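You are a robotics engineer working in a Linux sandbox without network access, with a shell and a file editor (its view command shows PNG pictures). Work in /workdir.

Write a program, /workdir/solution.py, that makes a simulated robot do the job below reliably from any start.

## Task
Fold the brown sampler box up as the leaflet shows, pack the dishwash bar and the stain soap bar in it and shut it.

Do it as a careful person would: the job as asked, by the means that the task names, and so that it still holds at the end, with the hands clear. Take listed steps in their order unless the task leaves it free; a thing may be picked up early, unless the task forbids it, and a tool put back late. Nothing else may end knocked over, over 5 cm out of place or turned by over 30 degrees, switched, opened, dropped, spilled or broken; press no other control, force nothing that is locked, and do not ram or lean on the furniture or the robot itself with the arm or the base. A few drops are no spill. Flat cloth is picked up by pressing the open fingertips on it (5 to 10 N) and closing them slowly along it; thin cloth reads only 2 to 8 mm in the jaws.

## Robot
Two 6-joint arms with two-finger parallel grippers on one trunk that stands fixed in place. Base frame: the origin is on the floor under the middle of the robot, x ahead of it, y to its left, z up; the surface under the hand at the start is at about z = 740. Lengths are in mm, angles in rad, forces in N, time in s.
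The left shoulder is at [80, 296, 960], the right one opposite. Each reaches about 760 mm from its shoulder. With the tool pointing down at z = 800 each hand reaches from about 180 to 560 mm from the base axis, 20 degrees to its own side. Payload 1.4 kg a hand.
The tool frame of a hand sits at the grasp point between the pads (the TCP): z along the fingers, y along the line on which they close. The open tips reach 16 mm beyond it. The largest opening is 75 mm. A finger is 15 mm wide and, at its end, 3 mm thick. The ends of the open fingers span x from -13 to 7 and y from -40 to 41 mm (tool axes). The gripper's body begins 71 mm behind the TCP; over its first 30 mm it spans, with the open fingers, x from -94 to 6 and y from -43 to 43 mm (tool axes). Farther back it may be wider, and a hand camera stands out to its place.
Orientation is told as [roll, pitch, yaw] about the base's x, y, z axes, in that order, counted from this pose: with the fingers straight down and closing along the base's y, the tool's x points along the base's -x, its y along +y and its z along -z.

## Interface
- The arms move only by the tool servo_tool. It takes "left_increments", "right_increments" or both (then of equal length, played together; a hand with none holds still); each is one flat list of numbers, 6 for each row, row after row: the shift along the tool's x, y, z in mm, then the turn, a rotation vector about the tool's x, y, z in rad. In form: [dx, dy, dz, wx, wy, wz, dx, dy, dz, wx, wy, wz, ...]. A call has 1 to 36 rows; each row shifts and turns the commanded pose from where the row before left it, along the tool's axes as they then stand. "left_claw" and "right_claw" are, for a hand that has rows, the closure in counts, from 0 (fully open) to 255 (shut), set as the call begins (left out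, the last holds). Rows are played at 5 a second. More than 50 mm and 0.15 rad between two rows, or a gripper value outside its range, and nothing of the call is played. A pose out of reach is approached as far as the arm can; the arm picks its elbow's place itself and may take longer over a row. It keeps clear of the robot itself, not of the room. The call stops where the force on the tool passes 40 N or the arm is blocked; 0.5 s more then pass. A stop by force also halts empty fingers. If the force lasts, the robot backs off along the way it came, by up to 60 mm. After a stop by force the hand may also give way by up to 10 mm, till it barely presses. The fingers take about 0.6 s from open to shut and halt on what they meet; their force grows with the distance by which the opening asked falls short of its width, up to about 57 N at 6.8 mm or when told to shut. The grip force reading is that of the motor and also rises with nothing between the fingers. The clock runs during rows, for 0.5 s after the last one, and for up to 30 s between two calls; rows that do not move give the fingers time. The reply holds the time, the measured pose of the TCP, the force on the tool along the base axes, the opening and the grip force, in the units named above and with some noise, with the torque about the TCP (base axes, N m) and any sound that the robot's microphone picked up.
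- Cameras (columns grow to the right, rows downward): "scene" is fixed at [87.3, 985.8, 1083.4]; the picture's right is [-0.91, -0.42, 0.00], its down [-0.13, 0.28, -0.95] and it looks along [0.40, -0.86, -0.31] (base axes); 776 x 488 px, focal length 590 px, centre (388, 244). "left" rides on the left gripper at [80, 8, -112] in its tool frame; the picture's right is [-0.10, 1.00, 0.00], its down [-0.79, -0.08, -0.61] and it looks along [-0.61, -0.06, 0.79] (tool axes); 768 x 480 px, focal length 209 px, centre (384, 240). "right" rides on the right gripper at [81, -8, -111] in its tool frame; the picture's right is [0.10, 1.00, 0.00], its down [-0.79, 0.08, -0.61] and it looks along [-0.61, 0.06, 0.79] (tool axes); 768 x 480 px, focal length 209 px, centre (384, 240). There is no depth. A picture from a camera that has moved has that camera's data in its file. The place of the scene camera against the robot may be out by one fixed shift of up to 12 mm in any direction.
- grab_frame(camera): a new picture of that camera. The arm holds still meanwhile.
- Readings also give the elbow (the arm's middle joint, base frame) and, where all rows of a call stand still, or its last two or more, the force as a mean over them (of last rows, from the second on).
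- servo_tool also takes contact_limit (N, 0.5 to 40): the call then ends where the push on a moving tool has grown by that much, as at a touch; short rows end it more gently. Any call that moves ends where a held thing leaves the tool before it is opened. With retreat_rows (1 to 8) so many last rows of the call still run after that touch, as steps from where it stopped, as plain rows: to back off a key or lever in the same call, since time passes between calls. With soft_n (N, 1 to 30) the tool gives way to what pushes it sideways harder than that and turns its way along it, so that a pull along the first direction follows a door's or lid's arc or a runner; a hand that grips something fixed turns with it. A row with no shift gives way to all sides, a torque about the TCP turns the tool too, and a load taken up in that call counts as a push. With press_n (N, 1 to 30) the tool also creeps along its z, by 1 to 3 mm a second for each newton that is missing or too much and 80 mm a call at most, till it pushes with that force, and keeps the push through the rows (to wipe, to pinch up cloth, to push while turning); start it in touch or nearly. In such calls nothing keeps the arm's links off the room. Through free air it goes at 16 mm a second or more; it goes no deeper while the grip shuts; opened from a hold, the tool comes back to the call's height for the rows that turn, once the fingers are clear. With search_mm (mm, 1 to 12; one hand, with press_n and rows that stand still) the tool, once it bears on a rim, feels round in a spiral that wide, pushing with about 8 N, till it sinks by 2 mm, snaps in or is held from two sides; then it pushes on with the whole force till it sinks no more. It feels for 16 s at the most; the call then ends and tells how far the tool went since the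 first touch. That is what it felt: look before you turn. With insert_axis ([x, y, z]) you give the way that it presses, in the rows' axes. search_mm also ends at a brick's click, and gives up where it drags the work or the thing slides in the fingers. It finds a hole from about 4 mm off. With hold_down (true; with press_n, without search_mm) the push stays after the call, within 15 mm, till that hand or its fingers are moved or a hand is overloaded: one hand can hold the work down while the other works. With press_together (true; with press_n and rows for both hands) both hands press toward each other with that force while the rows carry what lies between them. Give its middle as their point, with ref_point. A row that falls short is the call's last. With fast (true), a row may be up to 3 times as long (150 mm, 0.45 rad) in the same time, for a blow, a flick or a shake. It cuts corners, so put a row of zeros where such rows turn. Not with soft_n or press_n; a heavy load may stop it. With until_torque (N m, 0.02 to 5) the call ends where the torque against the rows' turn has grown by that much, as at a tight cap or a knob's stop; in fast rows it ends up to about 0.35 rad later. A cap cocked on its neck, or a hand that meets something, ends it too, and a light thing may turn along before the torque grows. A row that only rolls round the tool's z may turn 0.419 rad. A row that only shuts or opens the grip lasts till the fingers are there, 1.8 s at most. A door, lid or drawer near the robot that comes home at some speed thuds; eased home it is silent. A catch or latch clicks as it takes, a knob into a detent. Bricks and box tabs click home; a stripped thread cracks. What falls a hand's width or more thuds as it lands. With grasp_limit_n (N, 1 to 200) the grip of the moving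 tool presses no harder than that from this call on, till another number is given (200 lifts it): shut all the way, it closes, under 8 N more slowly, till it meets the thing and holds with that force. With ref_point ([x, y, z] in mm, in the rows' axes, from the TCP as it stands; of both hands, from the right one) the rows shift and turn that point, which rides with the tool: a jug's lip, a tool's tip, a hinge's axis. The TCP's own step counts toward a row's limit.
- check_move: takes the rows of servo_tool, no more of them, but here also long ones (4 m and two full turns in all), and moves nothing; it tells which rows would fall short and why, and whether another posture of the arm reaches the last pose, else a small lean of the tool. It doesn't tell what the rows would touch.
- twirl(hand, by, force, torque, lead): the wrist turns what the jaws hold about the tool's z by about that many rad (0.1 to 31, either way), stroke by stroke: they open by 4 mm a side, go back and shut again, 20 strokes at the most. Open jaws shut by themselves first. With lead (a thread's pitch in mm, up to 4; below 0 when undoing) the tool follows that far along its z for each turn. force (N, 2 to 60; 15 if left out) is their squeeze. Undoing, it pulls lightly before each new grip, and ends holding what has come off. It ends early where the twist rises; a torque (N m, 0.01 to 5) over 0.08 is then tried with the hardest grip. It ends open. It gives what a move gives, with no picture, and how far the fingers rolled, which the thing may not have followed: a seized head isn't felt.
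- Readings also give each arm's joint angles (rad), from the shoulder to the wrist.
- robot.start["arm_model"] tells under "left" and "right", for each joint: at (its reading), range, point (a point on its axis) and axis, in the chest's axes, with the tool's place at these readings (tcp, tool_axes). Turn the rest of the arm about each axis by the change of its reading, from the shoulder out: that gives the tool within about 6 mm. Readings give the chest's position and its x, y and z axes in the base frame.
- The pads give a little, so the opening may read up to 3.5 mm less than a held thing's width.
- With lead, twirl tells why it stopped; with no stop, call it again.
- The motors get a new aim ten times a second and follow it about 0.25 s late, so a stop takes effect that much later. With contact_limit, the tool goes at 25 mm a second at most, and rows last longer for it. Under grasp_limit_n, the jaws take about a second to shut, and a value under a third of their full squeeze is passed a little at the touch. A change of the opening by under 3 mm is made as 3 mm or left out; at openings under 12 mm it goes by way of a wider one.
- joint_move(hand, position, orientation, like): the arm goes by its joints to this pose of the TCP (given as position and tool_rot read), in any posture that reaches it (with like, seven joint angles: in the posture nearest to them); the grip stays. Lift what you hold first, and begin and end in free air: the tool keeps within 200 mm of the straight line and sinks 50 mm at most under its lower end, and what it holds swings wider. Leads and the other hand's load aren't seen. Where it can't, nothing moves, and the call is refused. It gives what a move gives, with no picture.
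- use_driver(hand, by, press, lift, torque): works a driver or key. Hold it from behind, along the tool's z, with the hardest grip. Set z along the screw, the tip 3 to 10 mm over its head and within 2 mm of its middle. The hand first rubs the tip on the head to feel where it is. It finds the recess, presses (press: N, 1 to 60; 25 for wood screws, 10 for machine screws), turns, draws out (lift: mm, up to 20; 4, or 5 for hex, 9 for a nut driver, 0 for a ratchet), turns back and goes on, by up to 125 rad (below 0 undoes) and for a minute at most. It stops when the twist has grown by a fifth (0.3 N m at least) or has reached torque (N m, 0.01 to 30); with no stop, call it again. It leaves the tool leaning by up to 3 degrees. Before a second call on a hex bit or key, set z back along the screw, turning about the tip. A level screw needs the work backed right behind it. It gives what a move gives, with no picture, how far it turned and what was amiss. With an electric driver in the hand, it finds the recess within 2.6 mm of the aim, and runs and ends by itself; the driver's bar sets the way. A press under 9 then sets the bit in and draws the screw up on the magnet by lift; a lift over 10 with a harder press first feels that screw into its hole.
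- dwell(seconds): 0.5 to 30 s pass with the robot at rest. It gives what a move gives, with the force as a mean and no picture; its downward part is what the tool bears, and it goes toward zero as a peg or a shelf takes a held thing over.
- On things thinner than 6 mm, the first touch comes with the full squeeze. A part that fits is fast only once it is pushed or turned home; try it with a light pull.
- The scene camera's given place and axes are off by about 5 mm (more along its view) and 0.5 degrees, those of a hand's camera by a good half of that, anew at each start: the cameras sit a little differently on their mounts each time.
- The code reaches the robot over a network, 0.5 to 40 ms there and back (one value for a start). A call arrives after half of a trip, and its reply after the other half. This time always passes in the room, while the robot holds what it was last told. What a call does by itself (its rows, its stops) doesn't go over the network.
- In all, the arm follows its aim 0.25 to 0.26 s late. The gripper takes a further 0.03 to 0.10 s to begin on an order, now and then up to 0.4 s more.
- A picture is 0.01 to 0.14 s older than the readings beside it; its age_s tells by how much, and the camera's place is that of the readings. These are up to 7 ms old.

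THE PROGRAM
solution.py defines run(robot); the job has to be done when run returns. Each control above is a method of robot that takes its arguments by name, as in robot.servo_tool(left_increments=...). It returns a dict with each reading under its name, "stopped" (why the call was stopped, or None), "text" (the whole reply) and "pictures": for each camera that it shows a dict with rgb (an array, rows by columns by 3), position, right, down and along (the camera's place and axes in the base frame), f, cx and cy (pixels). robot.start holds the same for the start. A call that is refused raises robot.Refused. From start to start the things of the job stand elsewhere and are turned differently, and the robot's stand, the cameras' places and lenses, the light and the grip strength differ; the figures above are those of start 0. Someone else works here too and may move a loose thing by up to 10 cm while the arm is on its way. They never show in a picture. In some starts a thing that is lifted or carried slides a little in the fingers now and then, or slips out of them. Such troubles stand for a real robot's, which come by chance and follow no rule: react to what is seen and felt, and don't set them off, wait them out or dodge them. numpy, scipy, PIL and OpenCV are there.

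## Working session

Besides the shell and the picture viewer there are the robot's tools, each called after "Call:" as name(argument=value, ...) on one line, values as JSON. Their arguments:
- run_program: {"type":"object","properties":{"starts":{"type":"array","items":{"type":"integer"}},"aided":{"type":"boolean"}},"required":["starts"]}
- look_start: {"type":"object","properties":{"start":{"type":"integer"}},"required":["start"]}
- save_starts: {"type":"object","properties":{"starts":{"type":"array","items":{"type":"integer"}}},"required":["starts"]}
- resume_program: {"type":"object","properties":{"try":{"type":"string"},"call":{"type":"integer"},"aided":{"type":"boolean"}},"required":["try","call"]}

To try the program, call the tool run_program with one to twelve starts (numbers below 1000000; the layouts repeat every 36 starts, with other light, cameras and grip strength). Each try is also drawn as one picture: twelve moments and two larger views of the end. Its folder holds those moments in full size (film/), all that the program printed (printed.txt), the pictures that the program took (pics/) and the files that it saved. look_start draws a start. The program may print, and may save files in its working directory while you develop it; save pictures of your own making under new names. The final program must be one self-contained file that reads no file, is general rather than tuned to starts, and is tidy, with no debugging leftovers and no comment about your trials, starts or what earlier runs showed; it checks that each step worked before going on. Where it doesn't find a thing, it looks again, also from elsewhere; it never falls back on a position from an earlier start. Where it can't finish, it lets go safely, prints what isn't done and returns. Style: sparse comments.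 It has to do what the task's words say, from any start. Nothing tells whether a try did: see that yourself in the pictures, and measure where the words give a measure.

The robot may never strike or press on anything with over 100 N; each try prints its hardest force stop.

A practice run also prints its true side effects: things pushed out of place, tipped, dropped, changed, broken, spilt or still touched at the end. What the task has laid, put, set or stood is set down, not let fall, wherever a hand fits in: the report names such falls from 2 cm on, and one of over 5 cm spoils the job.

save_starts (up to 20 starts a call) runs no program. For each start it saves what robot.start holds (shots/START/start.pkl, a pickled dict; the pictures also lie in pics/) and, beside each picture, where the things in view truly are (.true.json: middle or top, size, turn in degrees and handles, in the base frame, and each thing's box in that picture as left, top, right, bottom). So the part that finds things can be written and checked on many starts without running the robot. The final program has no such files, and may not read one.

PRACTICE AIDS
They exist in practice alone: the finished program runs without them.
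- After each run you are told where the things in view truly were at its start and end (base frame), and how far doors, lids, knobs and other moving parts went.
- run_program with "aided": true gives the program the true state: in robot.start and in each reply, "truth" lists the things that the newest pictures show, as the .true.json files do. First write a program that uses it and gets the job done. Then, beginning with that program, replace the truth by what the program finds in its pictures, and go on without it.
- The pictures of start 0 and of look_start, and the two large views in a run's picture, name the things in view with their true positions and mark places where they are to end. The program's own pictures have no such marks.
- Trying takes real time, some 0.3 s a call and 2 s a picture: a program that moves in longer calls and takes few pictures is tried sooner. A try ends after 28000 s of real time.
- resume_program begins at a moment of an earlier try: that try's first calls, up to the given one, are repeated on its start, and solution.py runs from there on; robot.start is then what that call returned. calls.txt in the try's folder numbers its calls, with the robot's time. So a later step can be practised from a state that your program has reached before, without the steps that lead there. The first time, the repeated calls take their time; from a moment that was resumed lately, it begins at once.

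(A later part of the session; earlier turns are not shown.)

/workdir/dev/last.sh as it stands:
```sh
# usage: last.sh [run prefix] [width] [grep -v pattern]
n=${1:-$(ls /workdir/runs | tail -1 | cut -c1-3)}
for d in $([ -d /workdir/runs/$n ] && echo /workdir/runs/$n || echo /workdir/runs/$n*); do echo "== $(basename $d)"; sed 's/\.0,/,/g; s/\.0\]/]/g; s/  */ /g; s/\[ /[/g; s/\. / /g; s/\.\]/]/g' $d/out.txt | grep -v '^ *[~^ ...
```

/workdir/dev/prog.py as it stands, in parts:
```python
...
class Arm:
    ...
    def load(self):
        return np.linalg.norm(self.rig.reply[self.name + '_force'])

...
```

Call:
run_program(starts=[36,37,39,40,42,43,44,45], aided=true)

```text
start 36: the program ran to its end; ended at 1160 s after 854 calls; force stops 3, the hardest at 48 N; side effects: sampler roll is still touched; sampler right dust is still touched; picture: runs/058_start36/film.png
truly, at the start (base frame, mm): brown sampler box middle [488.0, 236.0, 741.0], turned 18.0 degrees; dishwash bar middle [364.0, -214.0, 749.0], turned -69.0 degrees; brown sampler box inside top [488.0, 238.0, 743.0], turned 18.0 degrees; stain soap bar middle [553.0, -215.0, 749.0], turned 106.0 degrees; brown sampler box left side middle [378.0, 201.0, 741.0], turned to -0.0 degrees (shut 90.0, open 0.0); brown sampler box left front ear middle [411.0, 99.0, 741.0], turned to -0.0 degrees (shut 90.0, open 0.0); brown sampler box left back ear middle [345.0, 304.0, 741.0], turned to 0.0 degrees (shut 90.0, open 0.0); brown sampler box front wall middle [522.0, 131.0, 741.0], turned to -0.0 degrees (shut 90.0, open 0.0); brown sampler box back wall middle [454.0, 342.0, 741.0], turned to -0.0 degrees (shut 90.0, open 0.0); brown sampler box wall top middle [532.0, 100.0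, 741.0], turned to -0.0 degrees (shut 90.0, open 0.0); brown sampler box inner wall middle [541.0, 70.0, 741.0], turned to 0.0 degrees (shut 90.0, open 0.0); brown sampler box left lid wing middle [322.0, 414.0, 741.0], turned to 0.0 degrees (shut 90.0, open 0.0); brown sampler box right side middle [598.0, 272.0, 741.0], turned to -0.0 degrees (shut 90.0, open 0.0); brown sampler box lid middle [422.0, 443.0, 741.0], turned to 0.0 degrees (shut 90.0, open 0.0); brown sampler box right front ear middle [631.0, 169.0, 741.0], turned to -0.0 degrees (shut 90.0, open 0.0); brown sampler box right back ear middle [565.0, 374.0, 741.0], turned to 0.0 degrees (shut 90.0, open 0.0)
truly, at the end (base frame, mm): brown sampler box middle [355.0, -22.0, 741.0], turned 10.0 degrees; dishwash bar middle [363.0, -250.0, 749.0], turned -70.0 degrees; brown sampler box inside top [355.0, -20.0, 743.0], turned 10.0 degrees; stain soap bar middle [474.0, -297.0, 749.0], turned 106.0 degrees; brown sampler box wall top middle [369.0, -98.0, 800.0], turned to 84.3 degrees (shut 90.0, open 0.0); brown sampler box right lid wing middle [413.0, 211.0, 757.0], turned to 44.5 degrees (shut 90.0, open 0.0); brown sampler box inner wall middle [368.0, -95.0, 771.0], turned to 95.0 degrees (shut 90.0, open 0.0); brown sampler box front wall middle [370.0, -102.0, 771.0], turned to 90.5 degrees (shut 90.0, open 0.0); brown sampler box left side middle [270.0, -37.0, 771.0], turned to 89.0 degrees (shut 90.0, open 0.0); brown sampler box lid flap middle [299.0, 290.0, 742.0], turned to 0.1 degrees (shut 90.0, open 0.0); brown sampler box lid middle [317.0, 191.0, 741.0], turned to -0.0 degrees (shut 90.0, open 0.0); brown sampler box left back ear middle [285.0, 45.0, 771.0], turned to 89.2 degrees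 (shut 90.0, open 0.0); brown sampler box right side middle [441.0, -7.0, 771.0], turned to 89.0 degrees (shut 90.0, open 0.0); brown sampler box right back ear middle [398.0, 65.0, 771.0], turned to 89.4 degrees (shut 90.0, open 0.0); brown sampler box back wall middle [336.0, 87.0, 742.0], turned to 0.0 degrees (shut 90.0, open 0.0); brown sampler box left lid wing middle [232.0, 179.0, 763.0], turned to 78.7 degrees (shut 90.0, open 0.0)
truly, parts that move: brown sampler box left side turns from 90 (shut) to 0 (open) degrees: -0 at the start, -0 to 146.6 on the way, 89 at the end; brown sampler box left front ear turns from 90 (shut) to 0 (open) degrees: -0 at the start, -24.3 to 172.1 on the way, 90.6 at the end; brown sampler box left back ear turns from 90 (shut) to 0 (open) degrees: 0 at the start, -24.6 to 172.1 on the way, 89.2 at the end; brown sampler box front wall turns from 90 (shut) to 0 (open) degrees: -0 at the start, -0.3 to 90.6 on the way, 90.5 at the end; brown sampler box back wall turns from 90 (shut) to 0 (open) degrees: -0 at the start, -3.2 to 85.4 on the way, 0 at the end; brown sampler box wall top turns from 90 (shut) to 0 (open) degrees: -0 at the start, -0.8 to 84.5 on the way, 84.3 at the end; brown sampler box inner wall turns from 90 (shut) to 0 (open) degrees: 0 at the start, -0.1 to 129.4 on the way, 95 at the end; brown sampler box left lid wing turns from 90 (shut) to 0 (open) degrees: 0 at the start, 0 to 143.1 on the way, 78.7 at the end

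start 37: the program ran to its end; ended at 750 s after 500 calls; force stops 4, the hardest at 52 N; side effects: sampler is still touched; sampler front is still touched; picture: runs/058_start37/film.png
truly, at the start (base frame, mm): brown sampler box middle [378.0, 344.0, 741.0], turned 0.0 degrees; dishwash bar middle [299.0, -233.0, 749.0], turned 21.0 degrees; brown sampler box inside top [378.0, 346.0, 743.0], turned 0.0 degrees; stain soap bar middle [479.0, -234.0, 749.0], turned -166.0 degrees; brown sampler box left side middle [262.0, 344.0, 741.0], turned to -0.0 degrees (shut 90.0, open 0.0); brown sampler box left front ear middle [263.0, 236.0, 741.0], turned to -0.0 degrees (shut 90.0, open 0.0); brown sampler box front wall middle [378.0, 233.0, 741.0], turned to -0.0 degrees (shut 90.0, open 0.0); brown sampler box wall top middle [378.0, 201.0, 741.0], turned to -0.0 degrees (shut 90.0, open 0.0); brown sampler box left back ear middle [262.0, 452.0, 741.0], turned to 0.0 degrees (shut 90.0, open 0.0); brown sampler box back wall middle [378.0, 455.0, 741.0], turned to -0.0 degrees (shut 90.0, open 0.0); brown sampler box inner wall middle [378.0, 169.0, 741.0], turned to 0.0 degrees (shut 90.0, open 0.0); brown sampler box right side middle [494.0, 345.0, 741.0], turned to -0.0 degrees (shut 90.0, open 0.0); brown sampler box right front ear middle [494.0, 237.0, 741.0], turned to -0.0 degrees (shut 90.0, open 0.0); brown sampler box right back ear middle [493.0, 452.0, 741.0], turned to 0.0 degrees (shut 90.0, open 0.0); brown sampler box left lid wing middle [273.0, 564.0, 741.0], turned to 0.0 degrees (shut 90.0, open 0.0); brown sampler box lid middle [377.0, 560.0, 741.0], turned to 0.0 degrees (shut 90.0, open 0.0)
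truly, at the end (base frame, mm): brown sampler box middle [407.0, 93.0, 741.0], turned 14.0 degrees; dishwash bar middle [299.0, -233.0, 749.0], turned 21.0 degrees; brown sampler box inside top [406.0, 95.0, 743.0], turned 14.0 degrees; stain soap bar middle [479.0, -234.0, 749.0], turned -166.0 degrees; brown sampler box left back ear middle [332.0, 155.0, 771.0], turned to 90.5 degrees (shut 90.0, open 0.0); brown sampler box left side middle [323.0, 72.0, 771.0], turned to 89.6 degrees (shut 90.0, open 0.0); brown sampler box wall top middle [426.0, 18.0, 800.0], turned to 87.6 degrees (shut 90.0, open 0.0); brown sampler box inner wall middle [425.0, 21.0, 771.0], turned to 91.7 degrees (shut 90.0, open 0.0); brown sampler box front wall middle [427.0, 15.0, 771.0], turned to 90.4 degrees (shut 90.0, open 0.0); brown sampler box back wall middle [379.0, 201.0, 742.0], turned to 0.1 degrees (shut 90.0, open 0.0); brown sampler box right back ear middle [443.0, 183.0, 771.0], turned to 89.7 degrees (shut 90.0, open 0.0); brown sampler box right side middle [491.0, 115.0, 771.0], turned to 89.6 degrees (shut 90.0, open 0.0); brown sampler box right front ear middle [481.0, 32.0, 771.0], turned to 90.9 degrees (shut 90.0, open 0.0); brown sampler box lid middle [353.0, 303.0, 742.0], turned to -0.1 degrees (shut 90.0, open 0.0); brown sampler box left lid wing middle [251.0, 280.0, 742.0], turned to 0.2 degrees (shut 90.0, open 0.0); brown sampler box right lid wing middle [454.0, 332.0, 742.0], turned to 0.5 degrees (shut 90.0, open 0.0)
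truly, parts that move: brown sampler box left side turns from 90 (shut) to 0 (open) degrees: -0 at the start, -0 to 146.8 on the way, 89.6 at the end; brown sampler box left front ear turns from 90 (shut) to 0 (open) degrees: -0 at the start, -24.6 to 172.1 on the way, 90.9 at the end; brown sampler box front wall turns from 90 (shut) to 0 (open) degrees: -0 at the start, -0.5 to 90.5 on the way, 90.4 at the end; brown sampler box wall top turns from 90 (shut) to 0 (open) degrees: -0 at the start, -0.8 to 93 on the way, 87.6 at the end; brown sampler box left back ear turns from 90 (shut) to 0 (open) degrees: 0 at the start, -24.9 to 172.1 on the way, 90.5 at the end; brown sampler box back wall turns from 90 (shut) to 0 (open) degrees: -0 at the start, -0.6 to 1.2 on the way, 0.1 at the end; brown sampler box inner wall turns from 90 (shut) to 0 (open) degrees: 0 at the start, 0 to 130.2 on the way, 91.7 at the end; brown sampler box right side turns from 90 (shut) to 0 (open) degrees: -0 at the start, -0 to 147.3 on the way, 89.6 at the end

start 39: the program ran to its end; ended at 1158 s after 779 calls; force stops 5, the hardest at 52 N; side effects: none; picture: runs/058_start39/film.png
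truly, at the start (base frame, mm): brown sampler box middle [387.0, 181.0, 741.0], turned 22.0 degrees; dishwash bar middle [340.0, -275.0, 749.0], turned 78.0 degrees; brown sampler box inside top [387.0, 182.0, 743.0], turned 22.0 degrees; stain soap bar middle [466.0, -262.0, 749.0], turned -20.0 degrees; brown sampler box lid flap middle [270.0, 475.0, 741.0], turned to 0.0 degrees (shut 90.0, open 0.0); brown sampler box lid middle [307.0, 381.0, 741.0], turned to -0.0 degrees (shut 90.0, open 0.0); brown sampler box left lid wing middle [209.0, 346.0, 741.0], turned to 0.0 degrees (shut 90.0, open 0.0); brown sampler box right lid wing middle [403.0, 423.0, 741.0], turned to 0.0 degrees (shut 90.0, open 0.0); brown sampler box back wall middle [346.0, 283.0, 741.0], turned to -0.0 degrees (shut 90.0, open 0.0); brown sampler box left back ear middle [240.0, 238.0, 741.0], turned to 0.0 degrees (shut 90.0, open 0.0); brown sampler box right back ear middle [455.0, 323.0, 741.0], turned to 0.0 degrees (shut 90.0, open 0.0); brown sampler box left side middle [280.0, 138.0, 741.0], turned to -0.0 degrees (shut 90.0, open 0.0); brown sampler box right side middle [495.0, 224.0, 741.0], turned to -0.0 degrees (shut 90.0, open 0.0)
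truly, at the end (base frame, mm): brown sampler box middle [353.0, 39.0, 741.0], turned 10.0 degrees; dishwash bar middle [381.0, 39.0, 752.0], turned 101.0 degrees; brown sampler box inside top [352.0, 41.0, 743.0], turned 10.0 degrees; stain soap bar middle [317.0, 24.0, 752.0], turned 99.0 degrees; brown sampler box wall top middle [366.0, -38.0, 801.0], turned to 73.2 degrees (shut 90.0, open 0.0); brown sampler box inner wall middle [366.0, -35.0, 773.0], turned to 105.8 degrees (shut 90.0, open 0.0); brown sampler box front wall middle [367.0, -42.0, 771.0], turned to 89.8 degrees (shut 90.0, open 0.0); brown sampler box left side middle [267.0, 24.0, 771.0], turned to 88.8 degrees (shut 90.0, open 0.0); brown sampler box lid flap middle [326.0, 190.0, 955.0], turned to 8.2 degrees (shut 90.0, open 0.0); brown sampler box lid middle [329.0, 175.0, 856.0], turned to 37.0 degrees (shut 90.0, open 0.0); brown sampler box left back ear middle [282.0, 105.0, 771.0], turned to 90.9 degrees (shut 90.0, open 0.0); brown sampler box left lid wing middle [229.0, 150.0, 861.0], turned to 22.2 degrees (shut 90.0, open 0.0); brown sampler box right side middle [438.0, 54.0, 771.0], turned to 88.8 degrees (shut 90.0, open 0.0); brown sampler box right lid wing middle [431.0, 185.0, 861.0], turned to 24.7 degrees (shut 90.0, open 0.0); brown sampler box right back ear middle [396.0, 126.0, 771.0], turned to 90.5 degrees (shut 90.0, open 0.0); brown sampler box back wall middle [335.0, 140.0, 761.0], turned to 42.4 degrees (shut 90.0, open 0.0)
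truly, parts that move: brown sampler box lid flap turns from 90 (shut) to 0 (open) degrees: 0 at the start, -63.7 to 145.8 on the way, 8.2 at the end; brown sampler box lid turns from 90 (shut) to 0 (open) degrees: -0 at the start, -3.4 to 84.1 on the way, 37 at the end; brown sampler box left lid wing turns from 90 (shut) to 0 (open) degrees: 0 at the start, -5.6 to 129.7 on the way, 22.2 at the end; brown sampler box right lid wing turns from 90 (shut) to 0 (open) degrees: 0 at the start, -5.8 to 165.9 on the way, 24.7 at the end; brown sampler box back wall turns from 90 (shut) to 0 (open) degrees: -0 at the start, -2.3 to 91.3 on the way, 42.4 at the end; brown sampler box left back ear turns from 90 (shut) to 0 (open) degrees: 0 at the start, -26.3 to 172.1 on the way, 90.9 at the end; brown sampler box right back ear turns from 90 (shut) to 0 (open) degrees: 0 at the start, -26 to 172.1 on the way, 90.5 at the end; brown sampler box left side turns from 90 (shut) to 0 (open) degrees: -0 at the start, -0 to 147.2 on the way, 88.8 at the end

start 40: the program ran to its end; ended at 895 s after 579 calls; force stops 4, the hardest at 44 N; side effects: sampler front is still touched; sampler inner is still touched; sampler left dust is still touched; picture: runs/058_start40/film.png
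truly, at the start (base frame, mm): brown sampler box middle [494.0, 226.0, 741.0], turned 140.0 degrees; dishwash bar middle [358.0, -318.0, 749.0], turned -124.0 degrees; brown sampler box inside top [493.0, 225.0, 743.0], turned 140.0 degrees; stain soap bar middle [500.0, -302.0, 749.0], turned -93.0 degrees; brown sampler box right side middle [406.0, 301.0, 741.0], turned to -0.0 degrees (shut 90.0, open 0.0); brown sampler box right front ear middle [476.0, 383.0, 741.0], turned to -0.0 degrees (shut 90.0, open 0.0); brown sampler box right back ear middle [336.0, 219.0, 741.0], turned to 0.0 degrees (shut 90.0, open 0.0); brown sampler box right lid wing middle [272.0, 126.0, 741.0], turned to 0.0 degrees (shut 90.0, open 0.0); brown sampler box front wall middle [566.0, 310.0, 741.0], turned to -0.0 degrees (shut 90.0, open 0.0); brown sampler box wall top middle [587.0, 335.0, 741.0], turned to 0.0 degrees (shut 90.0, open 0.0); brown sampler box back wall middle [422.0, 142.0, 741.0], turned to -0.0 degrees (shut 90.0, open 0.0); brown sampler box inner wall middle [607.0, 359.0, 741.0], turned to 0.0 degrees (shut 90.0, open 0.0)
truly, at the end (base frame, mm): brown sampler box middle [421.0, 41.0, 741.0], turned -12.0 degrees; dishwash bar middle [358.0, -318.0, 749.0], turned -124.0 degrees; brown sampler box inside top [421.0, 42.0, 743.0], turned -12.0 degrees; stain soap bar middle [500.0, -302.0, 749.0], turned -93.0 degrees; brown sampler box front wall middle [404.0, -39.0, 771.0], turned to 89.9 degrees (shut 90.0, open 0.0); brown sampler box inner wall middle [405.0, -33.0, 772.0], turned to 104.0 degrees (shut 90.0, open 0.0); brown sampler box left lid wing middle [399.0, 270.0, 760.0], turned to 127.0 degrees (shut 90.0, open 0.0); brown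 sampler box wall top middle [405.0, -36.0, 800.0], turned to 76.4 degrees (shut 90.0, open 0.0); brown sampler box left front ear middle [348.0, -24.0, 771.0], turned to 89.6 degrees (shut 90.0, open 0.0); brown sampler box lid middle [466.0, 252.0, 742.0], turned to 0.2 degrees (shut 90.0, open 0.0); brown sampler box lid flap middle [487.0, 351.0, 742.0], turned to 1.4 degrees (shut 90.0, open 0.0); brown sampler box left side middle [336.0, 59.0, 771.0], turned to 88.8 degrees (shut 90.0, open 0.0); brown sampler box right side middle [506.0, 23.0, 771.0], turned to 88.8 degrees (shut 90.0, open 0.0); brown sampler box right lid wing middle [544.0, 239.0, 764.0], turned to 96.3 degrees (shut 90.0, open 0.0); brown sampler box back wall middle [444.0, 149.0, 741.0], turned to -0.0 degrees (shut 90.0, open 0.0); brown sampler box left back ear middle [381.0, 129.0, 771.0], turned to 90.2 degrees (shut 90.0, open 0.0)
truly, parts that move: brown sampler box right side turns from 90 (shut) to 0 (open) degrees: -0 at the start, -0 to 147.1 on the way, 88.8 at the end; brown sampler box right front ear turns from 90 (shut) to 0 (open) degrees: -0 at the start, -25.5 to 172.1 on the way, 89.6 at the end; brown sampler box right back ear turns from 90 (shut) to 0 (open) degrees: 0 at the start, -25.9 to 172.1 on the way, 89.8 at the end; brown sampler box right lid wing turns from 90 (shut) to 0 (open) degrees: 0 at the start, 0 to 164.2 on the way, 96.3 at the end; brown sampler box front wall turns from 90 (shut) to 0 (open) degrees: -0 at the start, -0.3 to 90.5 on the way, 89.9 at the end; brown sampler box wall top turns from 90 (shut) to 0 (open) degrees: 0 at the start, -1 to 84 on the way, 76.4 at the end; brown sampler box back wall turns from 90 (shut) to 0 (open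) degrees: -0 at the start, -2.3 to 85 on the way, -0 at the end; brown sampler box inner wall turns from 90 (shut) to 0 (open) degrees: 0 at the start, 0 to 130.1 on the way, 104 at the end

start 42: the program ran to its end; ended at 1695 s after 1192 calls; force stops 7, the hardest at 62 N; side effects: sampler front is still touched; sampler inner is still touched; sampler left dust is still touched; picture: runs/058_start42/film.png
truly, at the start (base frame, mm): brown sampler box middle [468.0, 211.0, 741.0], turned -5.0 degrees; dishwash bar middle [466.0, -197.0, 749.0], turned -20.0 degrees; brown sampler box inside top [468.0, 212.0, 743.0], turned -5.0 degrees; stain soap bar middle [594.0, -228.0, 749.0], turned 8.0 degrees; brown sampler box left lid wing middle [384.0, 439.0, 741.0], turned to 0.0 degrees (shut 90.0, open 0.0); brown sampler box lid flap middle [497.0, 526.0, 741.0], turned to 0.0 degrees (shut 90.0, open 0.0); brown sampler box lid middle [488.0, 426.0, 741.0], turned to 0.0 degrees (shut 90.0, open 0.0); brown sampler box left back ear middle [363.0, 329.0, 741.0], turned to 0.0 degrees (shut 90.0, open 0.0); brown sampler box back wall middle [478.0, 321.0, 741.0], turned to -0.0 degrees (shut 90.0, open 0.0); brown sampler box right lid wing middle [592.0, 420.0, 741.0], turned to 0.0 degrees (shut 90.0, open 0.0); brown sampler box left side middle [353.0, 221.0, 741.0], turned to -0.0 degrees (shut 90.0, open 0.0); brown sampler box right back ear middle [593.0, 307.0, 741.0], turned to 0.0 degrees (shut 90.0, open 0.0)
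truly, at the end (base frame, mm): brown sampler box middle [427.0, 21.0, 742.0], turned -17.0 degrees; dishwash bar middle [401.0, -302.0, 749.0], turned -74.0 degrees; brown sampler box inside top [427.0, 23.0, 743.0], turned -17.0 degrees; stain soap bar middle [447.0, -402.0, 749.0], turned -1.0 degrees; brown sampler box front wall middle [403.0, -57.0, 771.0], turned to 90.2 degrees (shut 90.0, open 0.0); brown sampler box inner wall middle [405.0, -51.0, 772.0], turned to 97.8 degrees (shut 90.0, open 0.0); brown sampler box left lid wing middle [426.0, 251.0, 759.0], turned to 129.3 degrees (shut 90.0, open 0.0); brown sampler box wall top middle [404.0, -54.0, 800.0], turned to 82.7 degrees (shut 90.0, open 0.0); brown sampler box left front ear middle [349.0, -37.0, 771.0], turned to 89.7 degrees (shut 90.0, open 0.0); brown sampler box lid middle [489.0, 228.0, 741.0], turned to 0.1 degrees (shut 90.0, open 0.0); brown sampler box lid flap middle [519.0, 324.0, 742.0], turned to 0.8 degrees (shut 90.0, open 0.0); brown sampler box right side middle [510.0, -4.0, 771.0], turned to 89.0 degrees (shut 90.0, open 0.0); brown sampler box left side middle [343.0, 46.0, 771.0], turned to 89.1 degrees (shut 90.0, open 0.0); brown sampler box right lid wing middle [567.0, 208.0, 764.0], turned to 95.1 degrees (shut 90.0, open 0.0); brown sampler box back wall middle [459.0, 127.0, 742.0], turned to -0.1 degrees (shut 90.0, open 0.0); brown sampler box left back ear middle [394.0, 113.0, 771.0], turned to 89.7 degrees (shut 90.0, open 0.0)
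truly, parts that move: brown sampler box left lid wing turns from 90 (shut) to 0 (open) degrees: 0 at the start, 0 to 133 on the way, 129.3 at the end; brown sampler box lid flap turns from 90 (shut) to 0 (open) degrees: 0 at the start, 0 to 2.8 on the way, 0.8 at the end; brown sampler box lid turns from 90 (shut) to 0 (open) degrees: 0 at the start, -2.1 to 11.9 on the way, 0.1 at the end; brown sampler box left back ear turns from 90 (shut) to 0 (open) degrees: 0 at the start, -44.9 to 172.1 on the way, 89.7 at the end; brown sampler box back wall turns from 90 (shut) to 0 (open) degrees: -0 at the start, -2.2 to 86 on the way, -0.1 at the end; brown sampler box right lid wing turns from 90 (shut) to 0 (open) degrees: 0 at the start, 0 to 163.1 on the way, 95.1 at the end; brown sampler box left side turns from 90 (shut) to 0 (open) degrees: -0 at the start, -0 to 152.3 on the way, 89.1 at the end; brown sampler box right back ear turns from 90 (shut) to 0 (open) degrees: 0 at the start, -23.2 to 172.1 on the way, 89.3 at the end

start 43: the program ran to its end; ended at 1065 s after 708 calls; force stops 7, the hardest at 47 N; side effects: sampler front is still touched; sampler inner is still touched; sampler lid is still touched; sampler left dust is still touched; picture: runs/058_start43/film.png
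truly, at the start (base frame, mm): brown sampler box middle [450.0, 190.0, 741.0], turned 152.0 degrees; dishwash bar middle [332.0, -190.0, 749.0], turned -8.0 degrees; brown sampler box inside top [449.0, 188.0, 743.0], turned 152.0 degrees; stain soap bar middle [467.0, -188.0, 749.0], turned -38.0 degrees; brown sampler box right side middle [347.0, 244.0, 741.0], turned to -0.0 degrees (shut 90.0, open 0.0); brown sampler box right back ear middle [297.0, 149.0, 741.0], turned to 0.0 degrees (shut 90.0, open 0.0); brown sampler box back wall middle [398.0, 92.0, 741.0], turned to -0.0 degrees (shut 90.0, open 0.0); brown sampler box right front ear middle [398.0, 339.0, 741.0], turned to -0.0 degrees (shut 90.0, open 0.0); brown sampler box front wall middle [502.0, 288.0, 741.0], turned to -0.0 degrees (shut 90.0, open 0.0); brown sampler box right lid wing middle [255.0, 44.0, 741.0], turned to 0.0 degrees (shut 90.0, open 0.0); brown sampler box wall top middle [517.0, 316.0, 741.0], turned to -0.0 degrees (shut 90.0, open 0.0); brown sampler box lid middle [348.0, -2.0, 741.0], turned to 0.0 degrees (shut 90.0, open 0.0); brown sampler box left side middle [552.0, 135.0, 741.0], turned to -0.0 degrees (shut 90.0, open 0.0); brown sampler box inner wall middle [532.0, 344.0, 741.0], turned to -0.0 degrees (shut 90.0, open 0.0); brown sampler box left back ear middle [501.0, 40.0, 741.0], turned to 0.0 degrees (shut 90.0, open 0.0); brown sampler box left front ear middle [602.0, 231.0, 741.0], turned to -0.0 degrees (shut 90.0, open 0.0)
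truly, at the end (base frame, mm): brown sampler box middle [415.0, 19.0, 742.0], turned -15.0 degrees; dishwash bar middle [279.0, -275.0, 749.0], turned -20.0 degrees; brown sampler box inside top [416.0, 21.0, 743.0], turned -15.0 degrees; stain soap bar middle [455.0, -275.0, 749.0], turned -38.0 degrees; brown sampler box front wall middle [395.0, -60.0, 771.0], turned to 90.0 degrees (shut 90.0, open 0.0); brown sampler box inner wall middle [396.0, -53.0, 773.0], turned to 105.0 degrees (shut 90.0, open 0.0); brown sampler box left lid wing middle [392.0, 253.0, 764.0], turned to 89.8 degrees (shut 90.0, open 0.0); brown sampler box wall top middle [396.0, -56.0, 800.0], turned to 75.3 degrees (shut 90.0, open 0.0); brown sampler box left front ear middle [340.0, -42.0, 771.0], turned to 89.6 degrees (shut 90.0, open 0.0); brown sampler box lid middle [470.0, 229.0, 741.0], turned to -0.0 degrees (shut 90.0, open 0.0); brown sampler box lid flap middle [496.0, 326.0, 742.0], turned to 0.9 degrees (shut 90.0, open 0.0); brown sampler box left side middle [331.0, 41.0, 771.0], turned to 88.6 degrees (shut 90.0, open 0.0); brown sampler box right side middle [500.0, -3.0, 771.0], turned to 88.7 degrees (shut 90.0, open 0.0); brown sampler box back wall middle [443.0, 127.0, 741.0], turned to -0.0 degrees (shut 90.0, open 0.0); brown sampler box right lid wing middle [548.0, 212.0, 764.0], turned to 95.8 degrees (shut 90.0, open 0.0); brown sampler box left back ear middle [379.0, 110.0, 771.0], turned to 89.1 degrees (shut 90.0, open 0.0)
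truly, parts that move: brown sampler box right side turns from 90 (shut) to 0 (open) degrees: -0 at the start, -0 to 147 on the way, 88.7 at the end; brown sampler box right back ear turns from 90 (shut) to 0 (open) degrees: 0 at the start, -25.6 to 172.1 on the way, 89.1 at the end; brown sampler box back wall turns from 90 (shut) to 0 (open) degrees: -0 at the start, -2.3 to 85.5 on the way, -0 at the end; brown sampler box right front ear turns from 90 (shut) to 0 (open) degrees: -0 at the start, -25.2 to 172.1 on the way, 89.6 at the end; brown sampler box front wall turns from 90 (shut) to 0 (open) degrees: -0 at the start, -0.2 to 90.5 on the way, 90 at the end; brown sampler box right lid wing turns from 90 (shut) to 0 (open) degrees: 0 at the start, 0 to 163.8 on the way, 95.8 at the end; brown sampler box wall top turns from 90 (shut) to 0 (open) degrees: -0 at the start, -0.3 to 81.1 on the way, 75.3 at the end; brown sampler box lid turns from 90 (shut) to 0 (open) degrees: 0 at the start, -6 to 11.7 on the way, -0 at the end

start 44: the program ran to its end; ended at 1688 s after 1153 calls; force stops 5, the hardest at 61 N; side effects: sampler is still touched; sampler front is still touched; sampler inner is still touched; picture: runs/058_start44/film.png
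truly, at the start (base frame, mm): brown sampler box middle [465.0, 196.0, 741.0], turned 10.0 degrees; dishwash bar middle [355.0, -190.0, 749.0], turned -93.0 degrees; brown sampler box inside top [464.0, 198.0, 743.0], turned 10.0 degrees; stain soap bar middle [505.0, -212.0, 749.0], turned 140.0 degrees; brown sampler box lid flap middle [410.0, 509.0, 741.0], turned to 0.0 degrees (shut 90.0, open 0.0); brown sampler box left lid wing middle [324.0, 395.0, 741.0], turned to 0.0 degrees (shut 90.0, open 0.0); brown sampler box lid middle [428.0, 409.0, 741.0], turned to 0.0 degrees (shut 90.0, open 0.0); brown sampler box right lid wing middle [530.0, 430.0, 741.0], turned to 0.0 degrees (shut 90.0, open 0.0); brown sampler box left back ear middle [332.0, 282.0, 741.0], turned to 0.0 degrees (shut 90.0, open 0.0); brown sampler box back wall middle [446.0, 305.0, 741.0], turned to -0.0 degrees (shut 90.0, open 0.0); trial disinfectant bottle middle [560.0, -755.0, 806.0], turned 40.0 degrees; brown sampler box right back ear middle [560.0, 322.0, 741.0], turned to 0.0 degrees (shut 90.0, open 0.0); trial toilet cleaner bottle middle [645.0, -744.0, 815.0], turned -70.0 degrees; brown sampler box left side middle [351.0, 176.0, 741.0], turned to -0.0 degrees (shut 90.0, open 0.0)
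truly, at the end (base frame, mm): brown sampler box middle [439.0, 73.0, 742.0], turned 39.0 degrees; dishwash bar middle [350.0, -259.0, 749.0], turned -93.0 degrees; brown sampler box inside top [438.0, 74.0, 743.0], turned 39.0 degrees; stain soap bar middle [478.0, -262.0, 749.0], turned 140.0 degrees; brown sampler box left front ear middle [443.0, -24.0, 771.0], turned to 89.6 degrees (shut 90.0, open 0.0); brown sampler box left back ear middle [345.0, 99.0, 771.0], turned to 88.2 degrees (shut 90.0, open 0.0); brown sampler box inner wall middle [486.0, 14.0, 771.0], turned to 89.7 degrees (shut 90.0, open 0.0); brown sampler box front wall middle [490.0, 9.0, 771.0], turned to 89.6 degrees (shut 90.0, open 0.0); brown sampler box left side middle [371.0, 19.0, 771.0], turned to 89.4 degrees (shut 90.0, open 0.0); brown sampler box wall top middle [488.0, 12.0, 800.0], turned to 90.7 degrees (shut 90.0, open 0.0); brown sampler box back wall middle [372.0, 157.0, 754.0], turned to 26.1 degrees (shut 90.0, open 0.0); brown sampler box right back ear middle [434.0, 171.0, 771.0], turned to 87.1 degrees (shut 90.0, open 0.0); brown sampler box right front ear middle [533.0, 48.0, 771.0], turned to 89.6 degrees (shut 90.0, open 0.0); brown sampler box right side middle [507.0, 127.0, 771.0], turned to 89.4 degrees (shut 90.0, open 0.0); brown sampler box lid middle [312.0, 232.0, 799.0], turned to -1.3 degrees (shut 90.0, open 0.0); brown sampler box left lid wing middle [251.0, 175.0, 821.0], turned to 86.4 degrees (shut 90.0, open 0.0)
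truly, parts that move: brown sampler box lid flap turns from 90 (shut) to 0 (open) degrees: 0 at the start, -0.2 to 135.8 on the way, 79.8 at the end; brown sampler box left lid wing turns from 90 (shut) to 0 (open) degrees: 0 at the start, 0 to 172 on the way, 86.4 at the end; brown sampler box lid turns from 90 (shut) to 0 (open) degrees: 0 at the start, -2.7 to 11.8 on the way, -1.3 at the end; brown sampler box right lid wing turns from 90 (shut) to 0 (open) degrees: 0 at the start, 0 to 163.8 on the way, 95.6 at the end; brown sampler box left back ear turns from 90 (shut) to 0 (open) degrees: 0 at the start, -24.6 to 172.1 on the way, 88.2 at the end; brown sampler box back wall turns from 90 (shut) to 0 (open) degrees: -0 at the start, -2.2 to 86.4 on the way, 26.1 at the end; brown sampler box right back ear turns from 90 (shut) to 0 (open) degrees: 0 at the start, -25.6 to 172.1 on the way, 87.1 at the end; brown sampler box left side turns from 90 (shut) to 0 (open) degrees: -0 at the start, -0 to 146.7 on the way, 89.4 at the end

start 45: the program ran to its end; ended at 1118 s after 735 calls; force stops 2, the hardest at 43 N; side effects: none; picture: runs/058_start45/film.png
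truly, at the start (base frame, mm): brown sampler box middle [438.0, 55.0, 741.0], turned 17.0 degrees; dishwash bar middle [372.0, -289.0, 749.0], turned 108.0 degrees; brown sampler box inside top [437.0, 57.0, 743.0], turned 17.0 degrees; stain soap bar middle [485.0, -244.0, 749.0], turned 111.0 degrees; brown sampler box left back ear middle [296.0, 124.0, 741.0], turned to 0.0 degrees (shut 90.0, open 0.0); brown sampler box left side middle [327.0, 21.0, 741.0], turned to -0.0 degrees (shut 90.0, open 0.0); brown sampler box back wall middle [405.0, 161.0, 741.0], turned to -0.0 degrees (shut 90.0, open 0.0); brown sampler box left lid wing middle [274.0, 235.0, 741.0], turned to 0.0 degrees (shut 90.0, open 0.0); brown sampler box lid middle [374.0, 262.0, 741.0], turned to 0.0 degrees (shut 90.0, open 0.0); brown sampler box left front ear middle [359.0, -82.0, 741.0], turned to -0.0 degrees (shut 90.0, open 0.0); brown sampler box right back ear middle [517.0, 192.0, 741.0], turned to 0.0 degrees (shut 90.0, open 0.0); brown sampler box front wall middle [470.0, -51.0, 741.0], turned to -0.0 degrees (shut 90.0, open 0.0); brown sampler box inner wall middle [489.0, -112.0, 741.0], turned to 0.0 degrees (shut 90.0, open 0.0); brown sampler box right side middle [548.0, 89.0, 741.0], turned to -0.0 degrees (shut 90.0, open 0.0); brown sampler box wall top middle [480.0, -82.0, 741.0], turned to -0.0 degrees (shut 90.0, open 0.0); brown sampler box right lid wing middle [473.0, 296.0, 741.0], turned to 0.0 degrees (shut 90.0, open 0.0)
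truly, at the end (base frame, mm): brown sampler box middle [361.0, 41.0, 741.0], turned 1.0 degrees; dishwash bar middle [393.0, 41.0, 752.0], turned -89.0 degrees; brown sampler box inside top [361.0, 43.0, 743.0], turned 1.0 degrees; stain soap bar middle [327.0, 36.0, 752.0], turned -89.0 degrees; brown sampler box wall top middle [363.0, -37.0, 800.0], turned to 86.6 degrees (shut 90.0, open 0.0); brown sampler box front wall middle [363.0, -41.0, 771.0], turned to 89.5 degrees (shut 90.0, open 0.0); brown sampler box inner wall middle [363.0, -34.0, 771.0], turned to 92.6 degrees (shut 90.0, open 0.0); brown sampler box lid flap middle [363.0, -29.0, 775.0], turned to 87.5 degrees (shut 90.0, open 0.0); brown sampler box left back ear middle [303.0, 119.0, 771.0], turned to 89.8 degrees (shut 90.0, open 0.0); brown sampler box back wall middle [360.0, 124.0, 771.0], turned to 87.9 degrees (shut 90.0, open 0.0); brown sampler box right back ear middle [418.0, 121.0, 771.0], turned to 89.5 degrees (shut 90.0, open 0.0); brown sampler box left side middle [275.0, 40.0, 771.0], turned to 89.4 degrees (shut 90.0, open 0.0); brown sampler box left lid wing middle [280.0, 44.0, 777.0], turned to 90.7 degrees (shut 90.0, open 0.0); brown sampler box lid middle [361.0, 48.0, 799.0], turned to 92.3 degrees (shut 90.0, open 0.0); brown sampler box right lid wing middle [441.0, 46.0, 777.0], turned to 96.8 degrees (shut 90.0, open 0.0); brown sampler box right side middle [448.0, 43.0, 771.0], turned to 89.4 degrees (shut 90.0, open 0.0)
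truly, parts that move: brown sampler box left back ear turns from 90 (shut) to 0 (open) degrees: 0 at the start, -25.4 to 172.1 on the way, 89.8 at the end; brown sampler box left side turns from 90 (shut) to 0 (open) degrees: -0 at the start, -0 to 146.9 on the way, 89.4 at the end; brown sampler box back wall turns from 90 (shut) to 0 (open) degrees: -0 at the start, -2.3 to 90.5 on the way, 87.9 at the end; brown sampler box left lid wing turns from 90 (shut) to 0 (open) degrees: 0 at the start, 0 to 153.3 on the way, 90.7 at the end; brown sampler box lid turns from 90 (shut) to 0 (open) degrees: 0 at the start, -2 to 92.5 on the way, 92.3 at the end; brown sampler box left front ear turns from 90 (shut) to 0 (open) degrees: -0 at the start, -25 to 172.1 on the way, 89.6 at the end; brown sampler box right back ear turns from 90 (shut) to 0 (open) degrees: 0 at the start, -26.5 to 172.1 on the way, 89.5 at the end; brown sampler box front wall turns from 90 (shut) to 0 (open) degrees: -0 at the start, -0.6 to 90.5 on the way, 89.5 at the end
```

```bash
cd /workdir && sh dev/brief.sh 058 130
```

```text
== 058_start36
 SHORT 138 fold_sides>fold_side:1218 ['left row 6 (row 6: the arm would meet'
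 STOP 627 l 48N fold_wing>flatten:1502
FAILED an arm was held up fold_lid:1416>fold_wing:1484>flatten:1502
 STOP 705 l 46N fold_lid>fold_wing:1483
FAILED an arm was held up fold_lid:1416>fold_wing:1483
 SHORT 706 let_go>rise:378 ['left row 1 (row 1: joint 4 at its end']
 SHORT 707 let_go>rise:379 ['left row 1 (row 1: joint 4 at its end']
 SHORT 710 let_go>park:852 ['left row 1 (row 1: joint 4 at its end']
 SHORT 712 fold_front>park:852 ['left row 1 (row 1: joint 4 at its end']
 SHORT 722 fold_lid>fold_wing:1472 ['left row 1 (row 1: joint 4 at its end']
 SHORT 724 fold_lid>fold_wing:1472 ['left row 1 (row 1: joint 4 at its end']
 SHORT 726 take>clamp:1141 ['left row 1 (row 1: joint 4 at its end']
 SHORT 727 take>clamp:1142 ['left row 1 (row 1: joint 4 at its end']
 SHORT 729 take>rise:378 ['left row 1 (row 1: joint 4 at its end']
GAVE UP an arm was held up
end c854 t1160 pics166 {'bring': 4, 'fold_side': 6, 'take': 7, 'fold_front': 13, 'fold_wing': 22}
== 058_start37
 SHORT 119 fold_sides>fold_side:1218 ['left row 7 (row 7: the arm would meet'
 STOP 368 l 40N fold_front>roll_front:1397
FAILED an arm was held up fold_front:1349>roll_front:1397>stay:345
L28 c383 t593 fold_front q0.81 [385 67 2] e[0.4 -0.4 -0.2] RF90(+12) LF90(+7) FW90(-9) TOP82(-82) IN98(-98)
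L29 c387 t597 fold_front q0.80 [384 68 2] e[-0.7 0.4 -0.5] RF90(+10) LF90(+8) FW90(-12) TOP82(-82) IN98(-98)
 STOP 428 row 13 (right hand): F at 49 N (the readin fold_front>roll_front:1382
FAILED an arm was held up fold_front:1349>roll_front:1382>travel:363
L35 c471 t708 fold_front q0.90 [384 76 13] e[-19.8 -8.4 -1.5] RS90(+9) LS90(-7) FW90(+0) TOP89(-32) IN91(-4) LID-0(-5) LW0(+8)
 STOP 480 row 14 (right hand): F at 52 N (the readin fold_front>roll_front:1382
GAVE UP an arm was held up
end c500 t750 pics102 {'fold_front': 15}
== 058_start39
 SHORT 120 fold_sides>fold_side:1218 ['left row 7 (row 7: the arm would meet'
 STOP 482 l 40N fold_lid>fold_wing:1483
FAILED an arm was held up fold_lid:1416>fold_wing:1483
 SHORT 483 let_go>rise:378 ['left row 1 (row 1: joint 4 at its end']
 SHORT 484 let_go>rise:379 ['left row 1 (row 1: joint 4 at its end']
 SHORT 487 let_go>park:852 ['left row 1 (row 1: joint 4 at its end']
 SHORT 489 fold_front>park:852 ['left row 1 (row 1: joint 4 at its end']
 SHORT 499 fold_lid>fold_wing:1472 ['left row 1 (row 1: joint 4 at its end']
 SHORT 501 fold_lid>fold_wing:1472 ['left row 1 (row 1: joint 4 at its end']
 SHORT 509 take>clamp:1141 ['left row 1 (row 1: joint 4 at its end']
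 SHORT 510 take>clamp:1142 ['left row 1 (row 1: joint 4 at its end']
 STOP 552 l 43N fold_lid>fold_wing:1483
FAILED an arm was held up fold_lid:1416>fold_wing:1483
 SHORT 557 let_go>park:852 ['left row 1 (row 1: joint 4 at its end']
GAVE UP the box could not be made out
end c779 t1158 pics146 {'take': 7, 'fold_front': 8, 'fold_wing': 9, 'shut': 7}
== 058_start40
 STOP 480 l 43N fold_lid>fold_wing:1483
FAILED an arm was held up fold_lid:1416>fold_wing:1483
 STOP 513 l 44N fold_lid>fold_wing:1483
FAILED an arm was held up fold_lid:1416>fold_wing:1483
GAVE UP an arm was held up
end c579 t895 pics112 {'take': 6, 'fold_front': 8, 'fold_wing': 9}
== 058_start42
 STOP 192 l 40N take>pinch:1109
FAILED the box could not be brought within reach fold_sides:1208>fold_side:1223>bring:956
FAILED the box could not be brought within reach fold_sides:1208>fold_side:1223>bring:956
 STOP 521 l 40N fold_side>bring:951
FAILED an arm was held up fold_sides:1208>fold_side:1223>bring:951
 STOP 977 l 40N fold_wing>flatten:1498
FAILED an arm was held up fold_lid:1416>fold_wing:1484>flatten:1498
 STOP 1026 l 40N take>scoop:1135
 STOP 1126 l 62N fold_lid>fold_wing:1483
FAILED an arm was held up fold_lid:1416>fold_wing:1483
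 STOP 1159 l 42N fold_lid>fold_wing:1483
GAVE UP an arm was held up
end c1192 t1695 pics210 {'bring': 18, 'fold_side': 16, 'take': 15, 'fold_front': 10, 'fold_wing': 15}
== 058_start43
 STOP 163 l 40N take>pinch:1109
 STOP 190 l 40N take>scoop:1133
 STOP 565 l 40N take>scoop:1135
 STOP 601 l 47N fold_lid>fold_wing:1483
FAILED an arm was held up fold_lid:1416>fold_wing:1483
 STOP 634 l 40N fold_lid>fold_wing:1483
FAILED an arm was held up fold_lid:1416>fold_wing:1483
 STOP 708 l 40N fold_wing>flatten:1498
GAVE UP an arm was held up
end c708 t1064 pics132 {'fold_side': 6, 'take': 8, 'fold_front': 8, 'fold_wing': 11}
== 058_start44
 SHORT 138 fold_sides>fold_side:1218 ['left row 8 (row 8: the arm would meet'
 STOP 571 l 51N fold_lid>fold_wing:1483
FAILED an arm was held up fold_lid:1416>fold_wing:1483
 STOP 572 l 49N let_go>rise:378
L40 c581 t875 fold_front q0.75 [518 13 -21] e[-22.4 5.1 -0.8] RS89(-23) LS89(-16) RB89(-2) LB90(+21) RF90(+1) LF90(-13) FW90(-7) T
L65 c906 t1359 fold_front q0.90 [360 43 1] e[-0.8 8.4 0.1] RF90(+11) LF90(+10) FW90(-28) TOP74(+11) IN105(-9)
L66 c910 t1363 fold_front q0.86 [359 53 1] e[-1.7 19 0.1] RF90(+14) LF90(+11) FW90(-38) TOP74(-47) IN105(-22) BK29(+6)
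 STOP 1094 r 46N fold_front>roll_front:1396
FAILED an arm was held up fold_lid:1421>fold_front:1349>roll_front:1396
 STOP 1121 r 44N fold_front>roll_front:1389
GAVE UP an arm was held up
end c1153 t1688 pics196 {'bring': 4, 'fold_side': 6, 'take': 19, 'fold_front': 25, 'fold_wing': 5, 'fold_lid_flap': 7}
== 058_start45
 SHORT 133 fold_sides>fold_side:1218 ['left row 7 (row 7: the arm would meet'
 STOP 495 l 40N fold_lid>fold_wing:1483
FAILED an arm was held up fold_lid:1416>fold_wing:1483
 SHORT 496 let_go>rise:378 ['left row 1 (row 1: joint 4 at its end']
 SHORT 497 let_go>rise:379 ['left row 1 (row 1: joint 4 at its end']
 SHORT 500 let_go>park:852 ['left row 1 (row 1: joint 4 at its end']
 SHORT 502 fold_front>park:852 ['left row 1 (row 1: joint 4 at its end']
 SHORT 512 fold_lid>fold_wing:1472 ['left row 1 (row 1: joint 4 at its end']
 SHORT 514 fold_lid>fold_wing:1472 ['left row 1 (row 1: joint 4 at its end']
 SHORT 516 take>clamp:1141 ['left row 1 (row 1: joint 4 at its end']
 SHORT 517 take>clamp:1142 ['left row 1 (row 1: joint 4 at its end']
 STOP 583 l 43N take>pinch:1094
END RS89 LS89 RB90 LB90 RF90 LF90 FW90 TOP87 IN93 BK88 LID92 RW97 LW91 FL88
end c735 t1118 pics136 {'fold_side': 5, 'take': 8, 'fold_front': 7, 'fold_wing': 8}
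```

```bash
cd /workdir && python3 - <<'E'
import pickle,glob,numpy as np
np.set_printoptions(precision=0,suppress=True,linewidth=250)
for d in sorted(glob.glob('runs/05[78]*')):
    L=pickle.load(open(d+'/log.pkl','rb'))
    print(d[5:],' '.join(f"{l['where'].split(':')[0].split('>')[-1].replace('fold_','')[:5]}{l['truth'][10]:.0f}" for l in L if l['kind']=='fit' and l['truth'] is not None and l['truth'][10]>30)[:230])
E
grep -h "F l stop" runs/058_start37/out.txt | head -1 | cut -c120-; grep -h "F l stop" runs/058_start45/out.txt | head -1 | cut -c120-; grep -A12 "STOP 495" runs/058_start45/out.txt | cut -c1-260 | tail -9; sh dev/last.sh 058_start42 130 "F l stop\|^bar\|study"| sed -n '1,/STOP 521/p' | head -50
```

```text
057_start12 front81 front81 raise81 wing81 take81 wing80 wing80 take80 wing79 wing78 lid_f78 take78 lid_f76 raise76 front75 look_88 look_88 look_88 shut88 shut88
057_start16 front80 front80 raise79 wing79 take79 wing79 wing79 take79 wing78 lid_f78 take78 lid_f76 raise76 front75 look_85 look_85 look_85 shut85 shut85
057_start17 front86 front86 raise86 wing86 take86 wing85 wing85 take85 wing85 wing85 wing85 wing85 wing85 wing85 wing84 front83 wing83 wing83 take83 wing82 wing82 lid_f82 take82 lid_f81 raise80 front79 look_88 look_88 look_88 shut88 shut88
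057_start23 front87 front87 raise87 wing87 take87 wing86 wing86 take86 wing85 wing85 lid_f84 take84 lid_f84 raise83 front82 look_89 look_89 look_89 shut89 shut89
057_start30 front88 front88 raise88 wing88 take88 wing88 wing88 wing88 take88 wing87 lid_f86 take86 lid_f86 raise86 front84 look_89 look_89 look_89 look_89 shut89 shut89
057_start35 front83 front83 raise83 wing83 take83 wing82 wing82 take82 wing82 wing82 take82 wing82 lid_f81 take81 lid_f81 raise81 front80 look_88 look_88 look_88 shut88 shut88
058_start36 front37 front37 front84 front84 raise84 wing84 take84 take84 wing83 wing83 take83 front81 wing81 wing81 wing80 wing80 front79 wing79 wing79 wing79 wing79 wing79 wing79 wing79 wing79 wing79 wing79 wing79 wing79 wing79 wing79 wing79
058_start37 front82 front82 front82 front82 front90 front90 front90 front90 front89 front89 front88 front88
058_start39 front82 front82 raise82 wing81 take81 wing81 wing81 take81 front79 wing79 wing79 wing79 wing78 front77 wing77 wing77 lid_f77 take77 lid_f77 raise76 front75 look_89 look_89 look_88 shut88 shut84 shut80 shut74 shut73 shut73 shut73
058_start40 front83 front83 raise83 wing82 take82 wing82 wing82 take82 front80 wing80 wing80 front78 wing78 wing78 front77 wing77 wing76
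058_start42 front90 front90 raise89 wing89 take89 wing89 wing89 take89 front87 wing87 wing87 wing87 wing86 take86 wing86 wing86 wing86 wing86 front84 wing84 wing84 front83 wing83 wing83
058_start43 front81 front81 raise80 wing80 take80 wing80 wing80 wing80 take79 wing79 take79 front78 wing78 wing78 front76 wing76 wing76 front75 wing75 wing75
058_start44 front85 front85 raise82 wing82 take82 wing82 wing81 take81 front80 front80 wing78 wing78 lid_f78 take78 take78 take78 take78 take78 take78 lid_f78 take78 take78 take77 take77 take77 take77 lid_f77 lid_f77 lid_f77 lid_f76 take75 li
058_start45 front83 front83 raise82 wing82 take82 wing82 wing82 take82 front80 wing80 wing80 wing80 wing80 wing80 lid_f80 take79 take79 lid_f79 raise79 front78 look_87 look_87 look_87 shut87 shut87
e stop); the commanded pose is now the measured one before [array([ 2.,  0., 13.]), array([-12.,  -2.,  27.])] after [array([ 1., -1.,  2.]), array([5., 4., 6.])] [0.41, 0.65, 0.0, 1.98, 0.34, 1.22, 0.49] [0.68, 1.11, 0.0, 1.06, 1.25, 1.39, 0.61]
e stop); the commanded pose is now the measured one before [array([-2.,  0.,  9.]), array([ 2., -1.,  4.])] after [array([ 7., -2.,  8.]), array([6., 2., 2.])] [0.22, 1.23, 0.0, 0.82, 1.62, 1.67, -1.63] [0.61, 0.91, 0.0, 1.35, 0.82, 1.62, 0.85]
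  SHORT 497 let_go>rise:379 ['left hand out of reach, approached as far as the arm can: row 1 (row 1: joint 4 at its end']
  SHORT 500 let_go>park:852 ['left hand out of reach, approached as far as the arm can: row 1 (row 1: joint 4 at its end']
  SHORT 502 fold_front>park:852 ['left hand out of reach, approached as far as the arm can: row 1 (row 1: joint 4 at its end']
L36 c506 t770 fold_front q0.96 [436  29 -29] e[ 1.4  2.7 -0.4] RS89(-2) LS89(-1) RB89(+2) LB90(+1) RF90(+16) LF90(-8) FW90(-2) TOP80(+5) IN99(-0) RW96(+6) LW84(-1)
  SHORT 512 fold_lid>fold_wing:1472 ['left hand out of reach, approached as far as the arm can: row 1 (row 1: joint 4 at its end']
  SHORT 514 fold_lid>fold_wing:1472 ['left hand out of reach, approached as far as the arm can: row 1 (row 1: joint 4 at its end']
L37 c515 t785 fold_wing q0.89 [363  42  -5] e[-1.   0.8 -0.2] RF90(+15) LF90(-8) TOP80(+5) BK0(-2) RW19(+83)
  SHORT 516 take>clamp:1141 ['left hand out of reach, approached as far as the arm can: row 1 (row 1: joint 4 at its end']
  SHORT 517 take>clamp:1142 ['left hand out of reach, approached as far as the arm can: row 1 (row 1: joint 4 at its end']
== 058_start42
edge 292.0 true 307.0
L0 c20 t26 bring q0.99 [456 134 -6] e[-0.4 -0.2 0.2] 
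sag l 1.6
edge 300.0 true 308.0
MARK prepare c59 t98 pics22 real65 cpu6 mem187
MARK tidy_bars c97 t140 pics34 real94 cpu9 mem187
L1 c102 t149 fold_side q0.99 [464 152 -3] e[0.3 0.3 0 ] 
L2 c117 t172 take q0.98 [460 151 -3] e[-1.1 -1.1 -0.4] LS14(-2)
L3 c132 t195 take q0.98 [456 153 -5] e[-0.6 -0.7 -0.4] LS22(-1)
L4 c147 t214 fold_side q0.98 [487 154 -3] e[-1.1 -1.5 0.2] LS23(-0)
 felt r34 w2.2 [-5.4 -1.8]
L5 c169 t256 fold_side q0.98 [356 237 9] e[-2.8 0.9 0.3] LS88(+1) LB-13(+0) LF-12(-5)
L6 c173 t259 fold_side q0.98 [357 236 9] e[-1.9 -0 0.2] 
L7 c184 t273 bring q0.98 [362 213 9] e[-2 1.5 0.3] 
 STOP 192 row 6 (left hand): F at 40 N (the readings take>pinch:1109
L8 c198 t297 take q0.98 [357 212 9] e[-2.3 -0.2 -0.2] RS21(-1)
L9 c212 t313 fold_side q0.98 [326 239 -4] e[-1.2 2 -0.2] RS14(-0)
L10 c223 t327 bring q0.97 [340 212 -3] e[-2.9 1.3 -0 ] 
L11 c234 t339 bring q0.97 [343 236 -4] e[-2.7 0.6 -0.1] 
 F l [-3 -2 35] take>pinch:1107
L12 c249 t366 take q0.98 [350 234 -4] e[-1.8 0.1 -0 ] RS14(+0)
 F l [-2 -1 34] take>pinch:1107
L13 c264 t390 take q0.98 [357 231 -4] e[-1.2 0.3 0.4] RS14(+0)
 F l [6 -3 32] take>pinch:1107
L14 c279 t414 take q0.98 [352 233 -6] e[-1.8 1 -0.4] RS29(-0)
L15 c294 t432 fold_side q0.98 [335 262 -17] e[-0.9 2.5 -0.6] RS18(+1)
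L16 c305 t447 bring q0.97 [333 213 -15] e[-1.6 0.8 -0.3] 
L17 c316 t458 bring q0.97 [334 214 -15] e[-2 1.3 -0.4] 
L18 c327 t470 bring q0.97 [335 214 -15] e[-1.5 1.1 -0.4] 
L19 c338 t481 bring q0.97 [336 214 -15] e[-1.9 1.8 -0.3] 
L20 c349 t493 bring q0.97 [337 214 -15] e[-1.7 0.8 -0.3] 
FAILED the box could not be brought within reach fold_sides:1208>fold_side:1223>bring:956
L21 c360 t508 fold_side q0.98 [336 212 -15] e[-2.1 -1.8 -0.1] RS18(-1) LS86(-0) LB-13(-1) LF-12(-1)
L22 c364 t518 fold_side q0.98 [337 215 -15] e[-1.7 1.6 -0.4] 
L23 c375 t534 bring q0.97 [337 214 -16] e[-2.4 0.8 -0.4] 
 F l [6 -4 33] take>pinch:1107
L24 c390 t561 take q0.97 [331 220 -17] e[-0.5 3.4 -0.2] RS32(+0)
L25 c405 t578 fold_side q0.97 [318 251 -28] e[-0.2 3.8 0.1] RS18(+1)
L26 c416 t594 bring q0.97 [333 214 -26] e[-1.6 0.8 -0 ] 
L27 c427 t606 bring q0.97 [334 215 -26] e[-1.6 0.9 -0 ] 
L28 c438 t617 bring q0.97 [335 216 -26] e[-2 1 -0.1] 
L29 c449 t629 bring q0.97 [337 217 -26] e[-1.8 0.4 -0.1] 
L30 c460 t641 bring q0.96 [337 217 -26] e[-1 0.6 -0.1] 
FAILED the box could not be brought within reach fold_sides:1208>fold_side:1223>bring:956
L31 c471 t657 fold_side q0.98 [338 217 -26] e[-0.7 0.2 -0.2] RS19(-2) LS85(-1) LB-12(-1) LF-12(-4)
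L32 c475 t661 fold_side q0.98 [337 217 -26] e[-1.7 0.7 -0.2] 
L33 c486 t676 bring q0.96 [338 218 -26] e[-1.9 1.2 -0.1] 
 F l [5 -6 30] take>pinch:1107
L34 c501 t703 take q0.98 [329 225 -28] e[-0.8 1 -0.1] RS29(+0) LF-12(-6)
```

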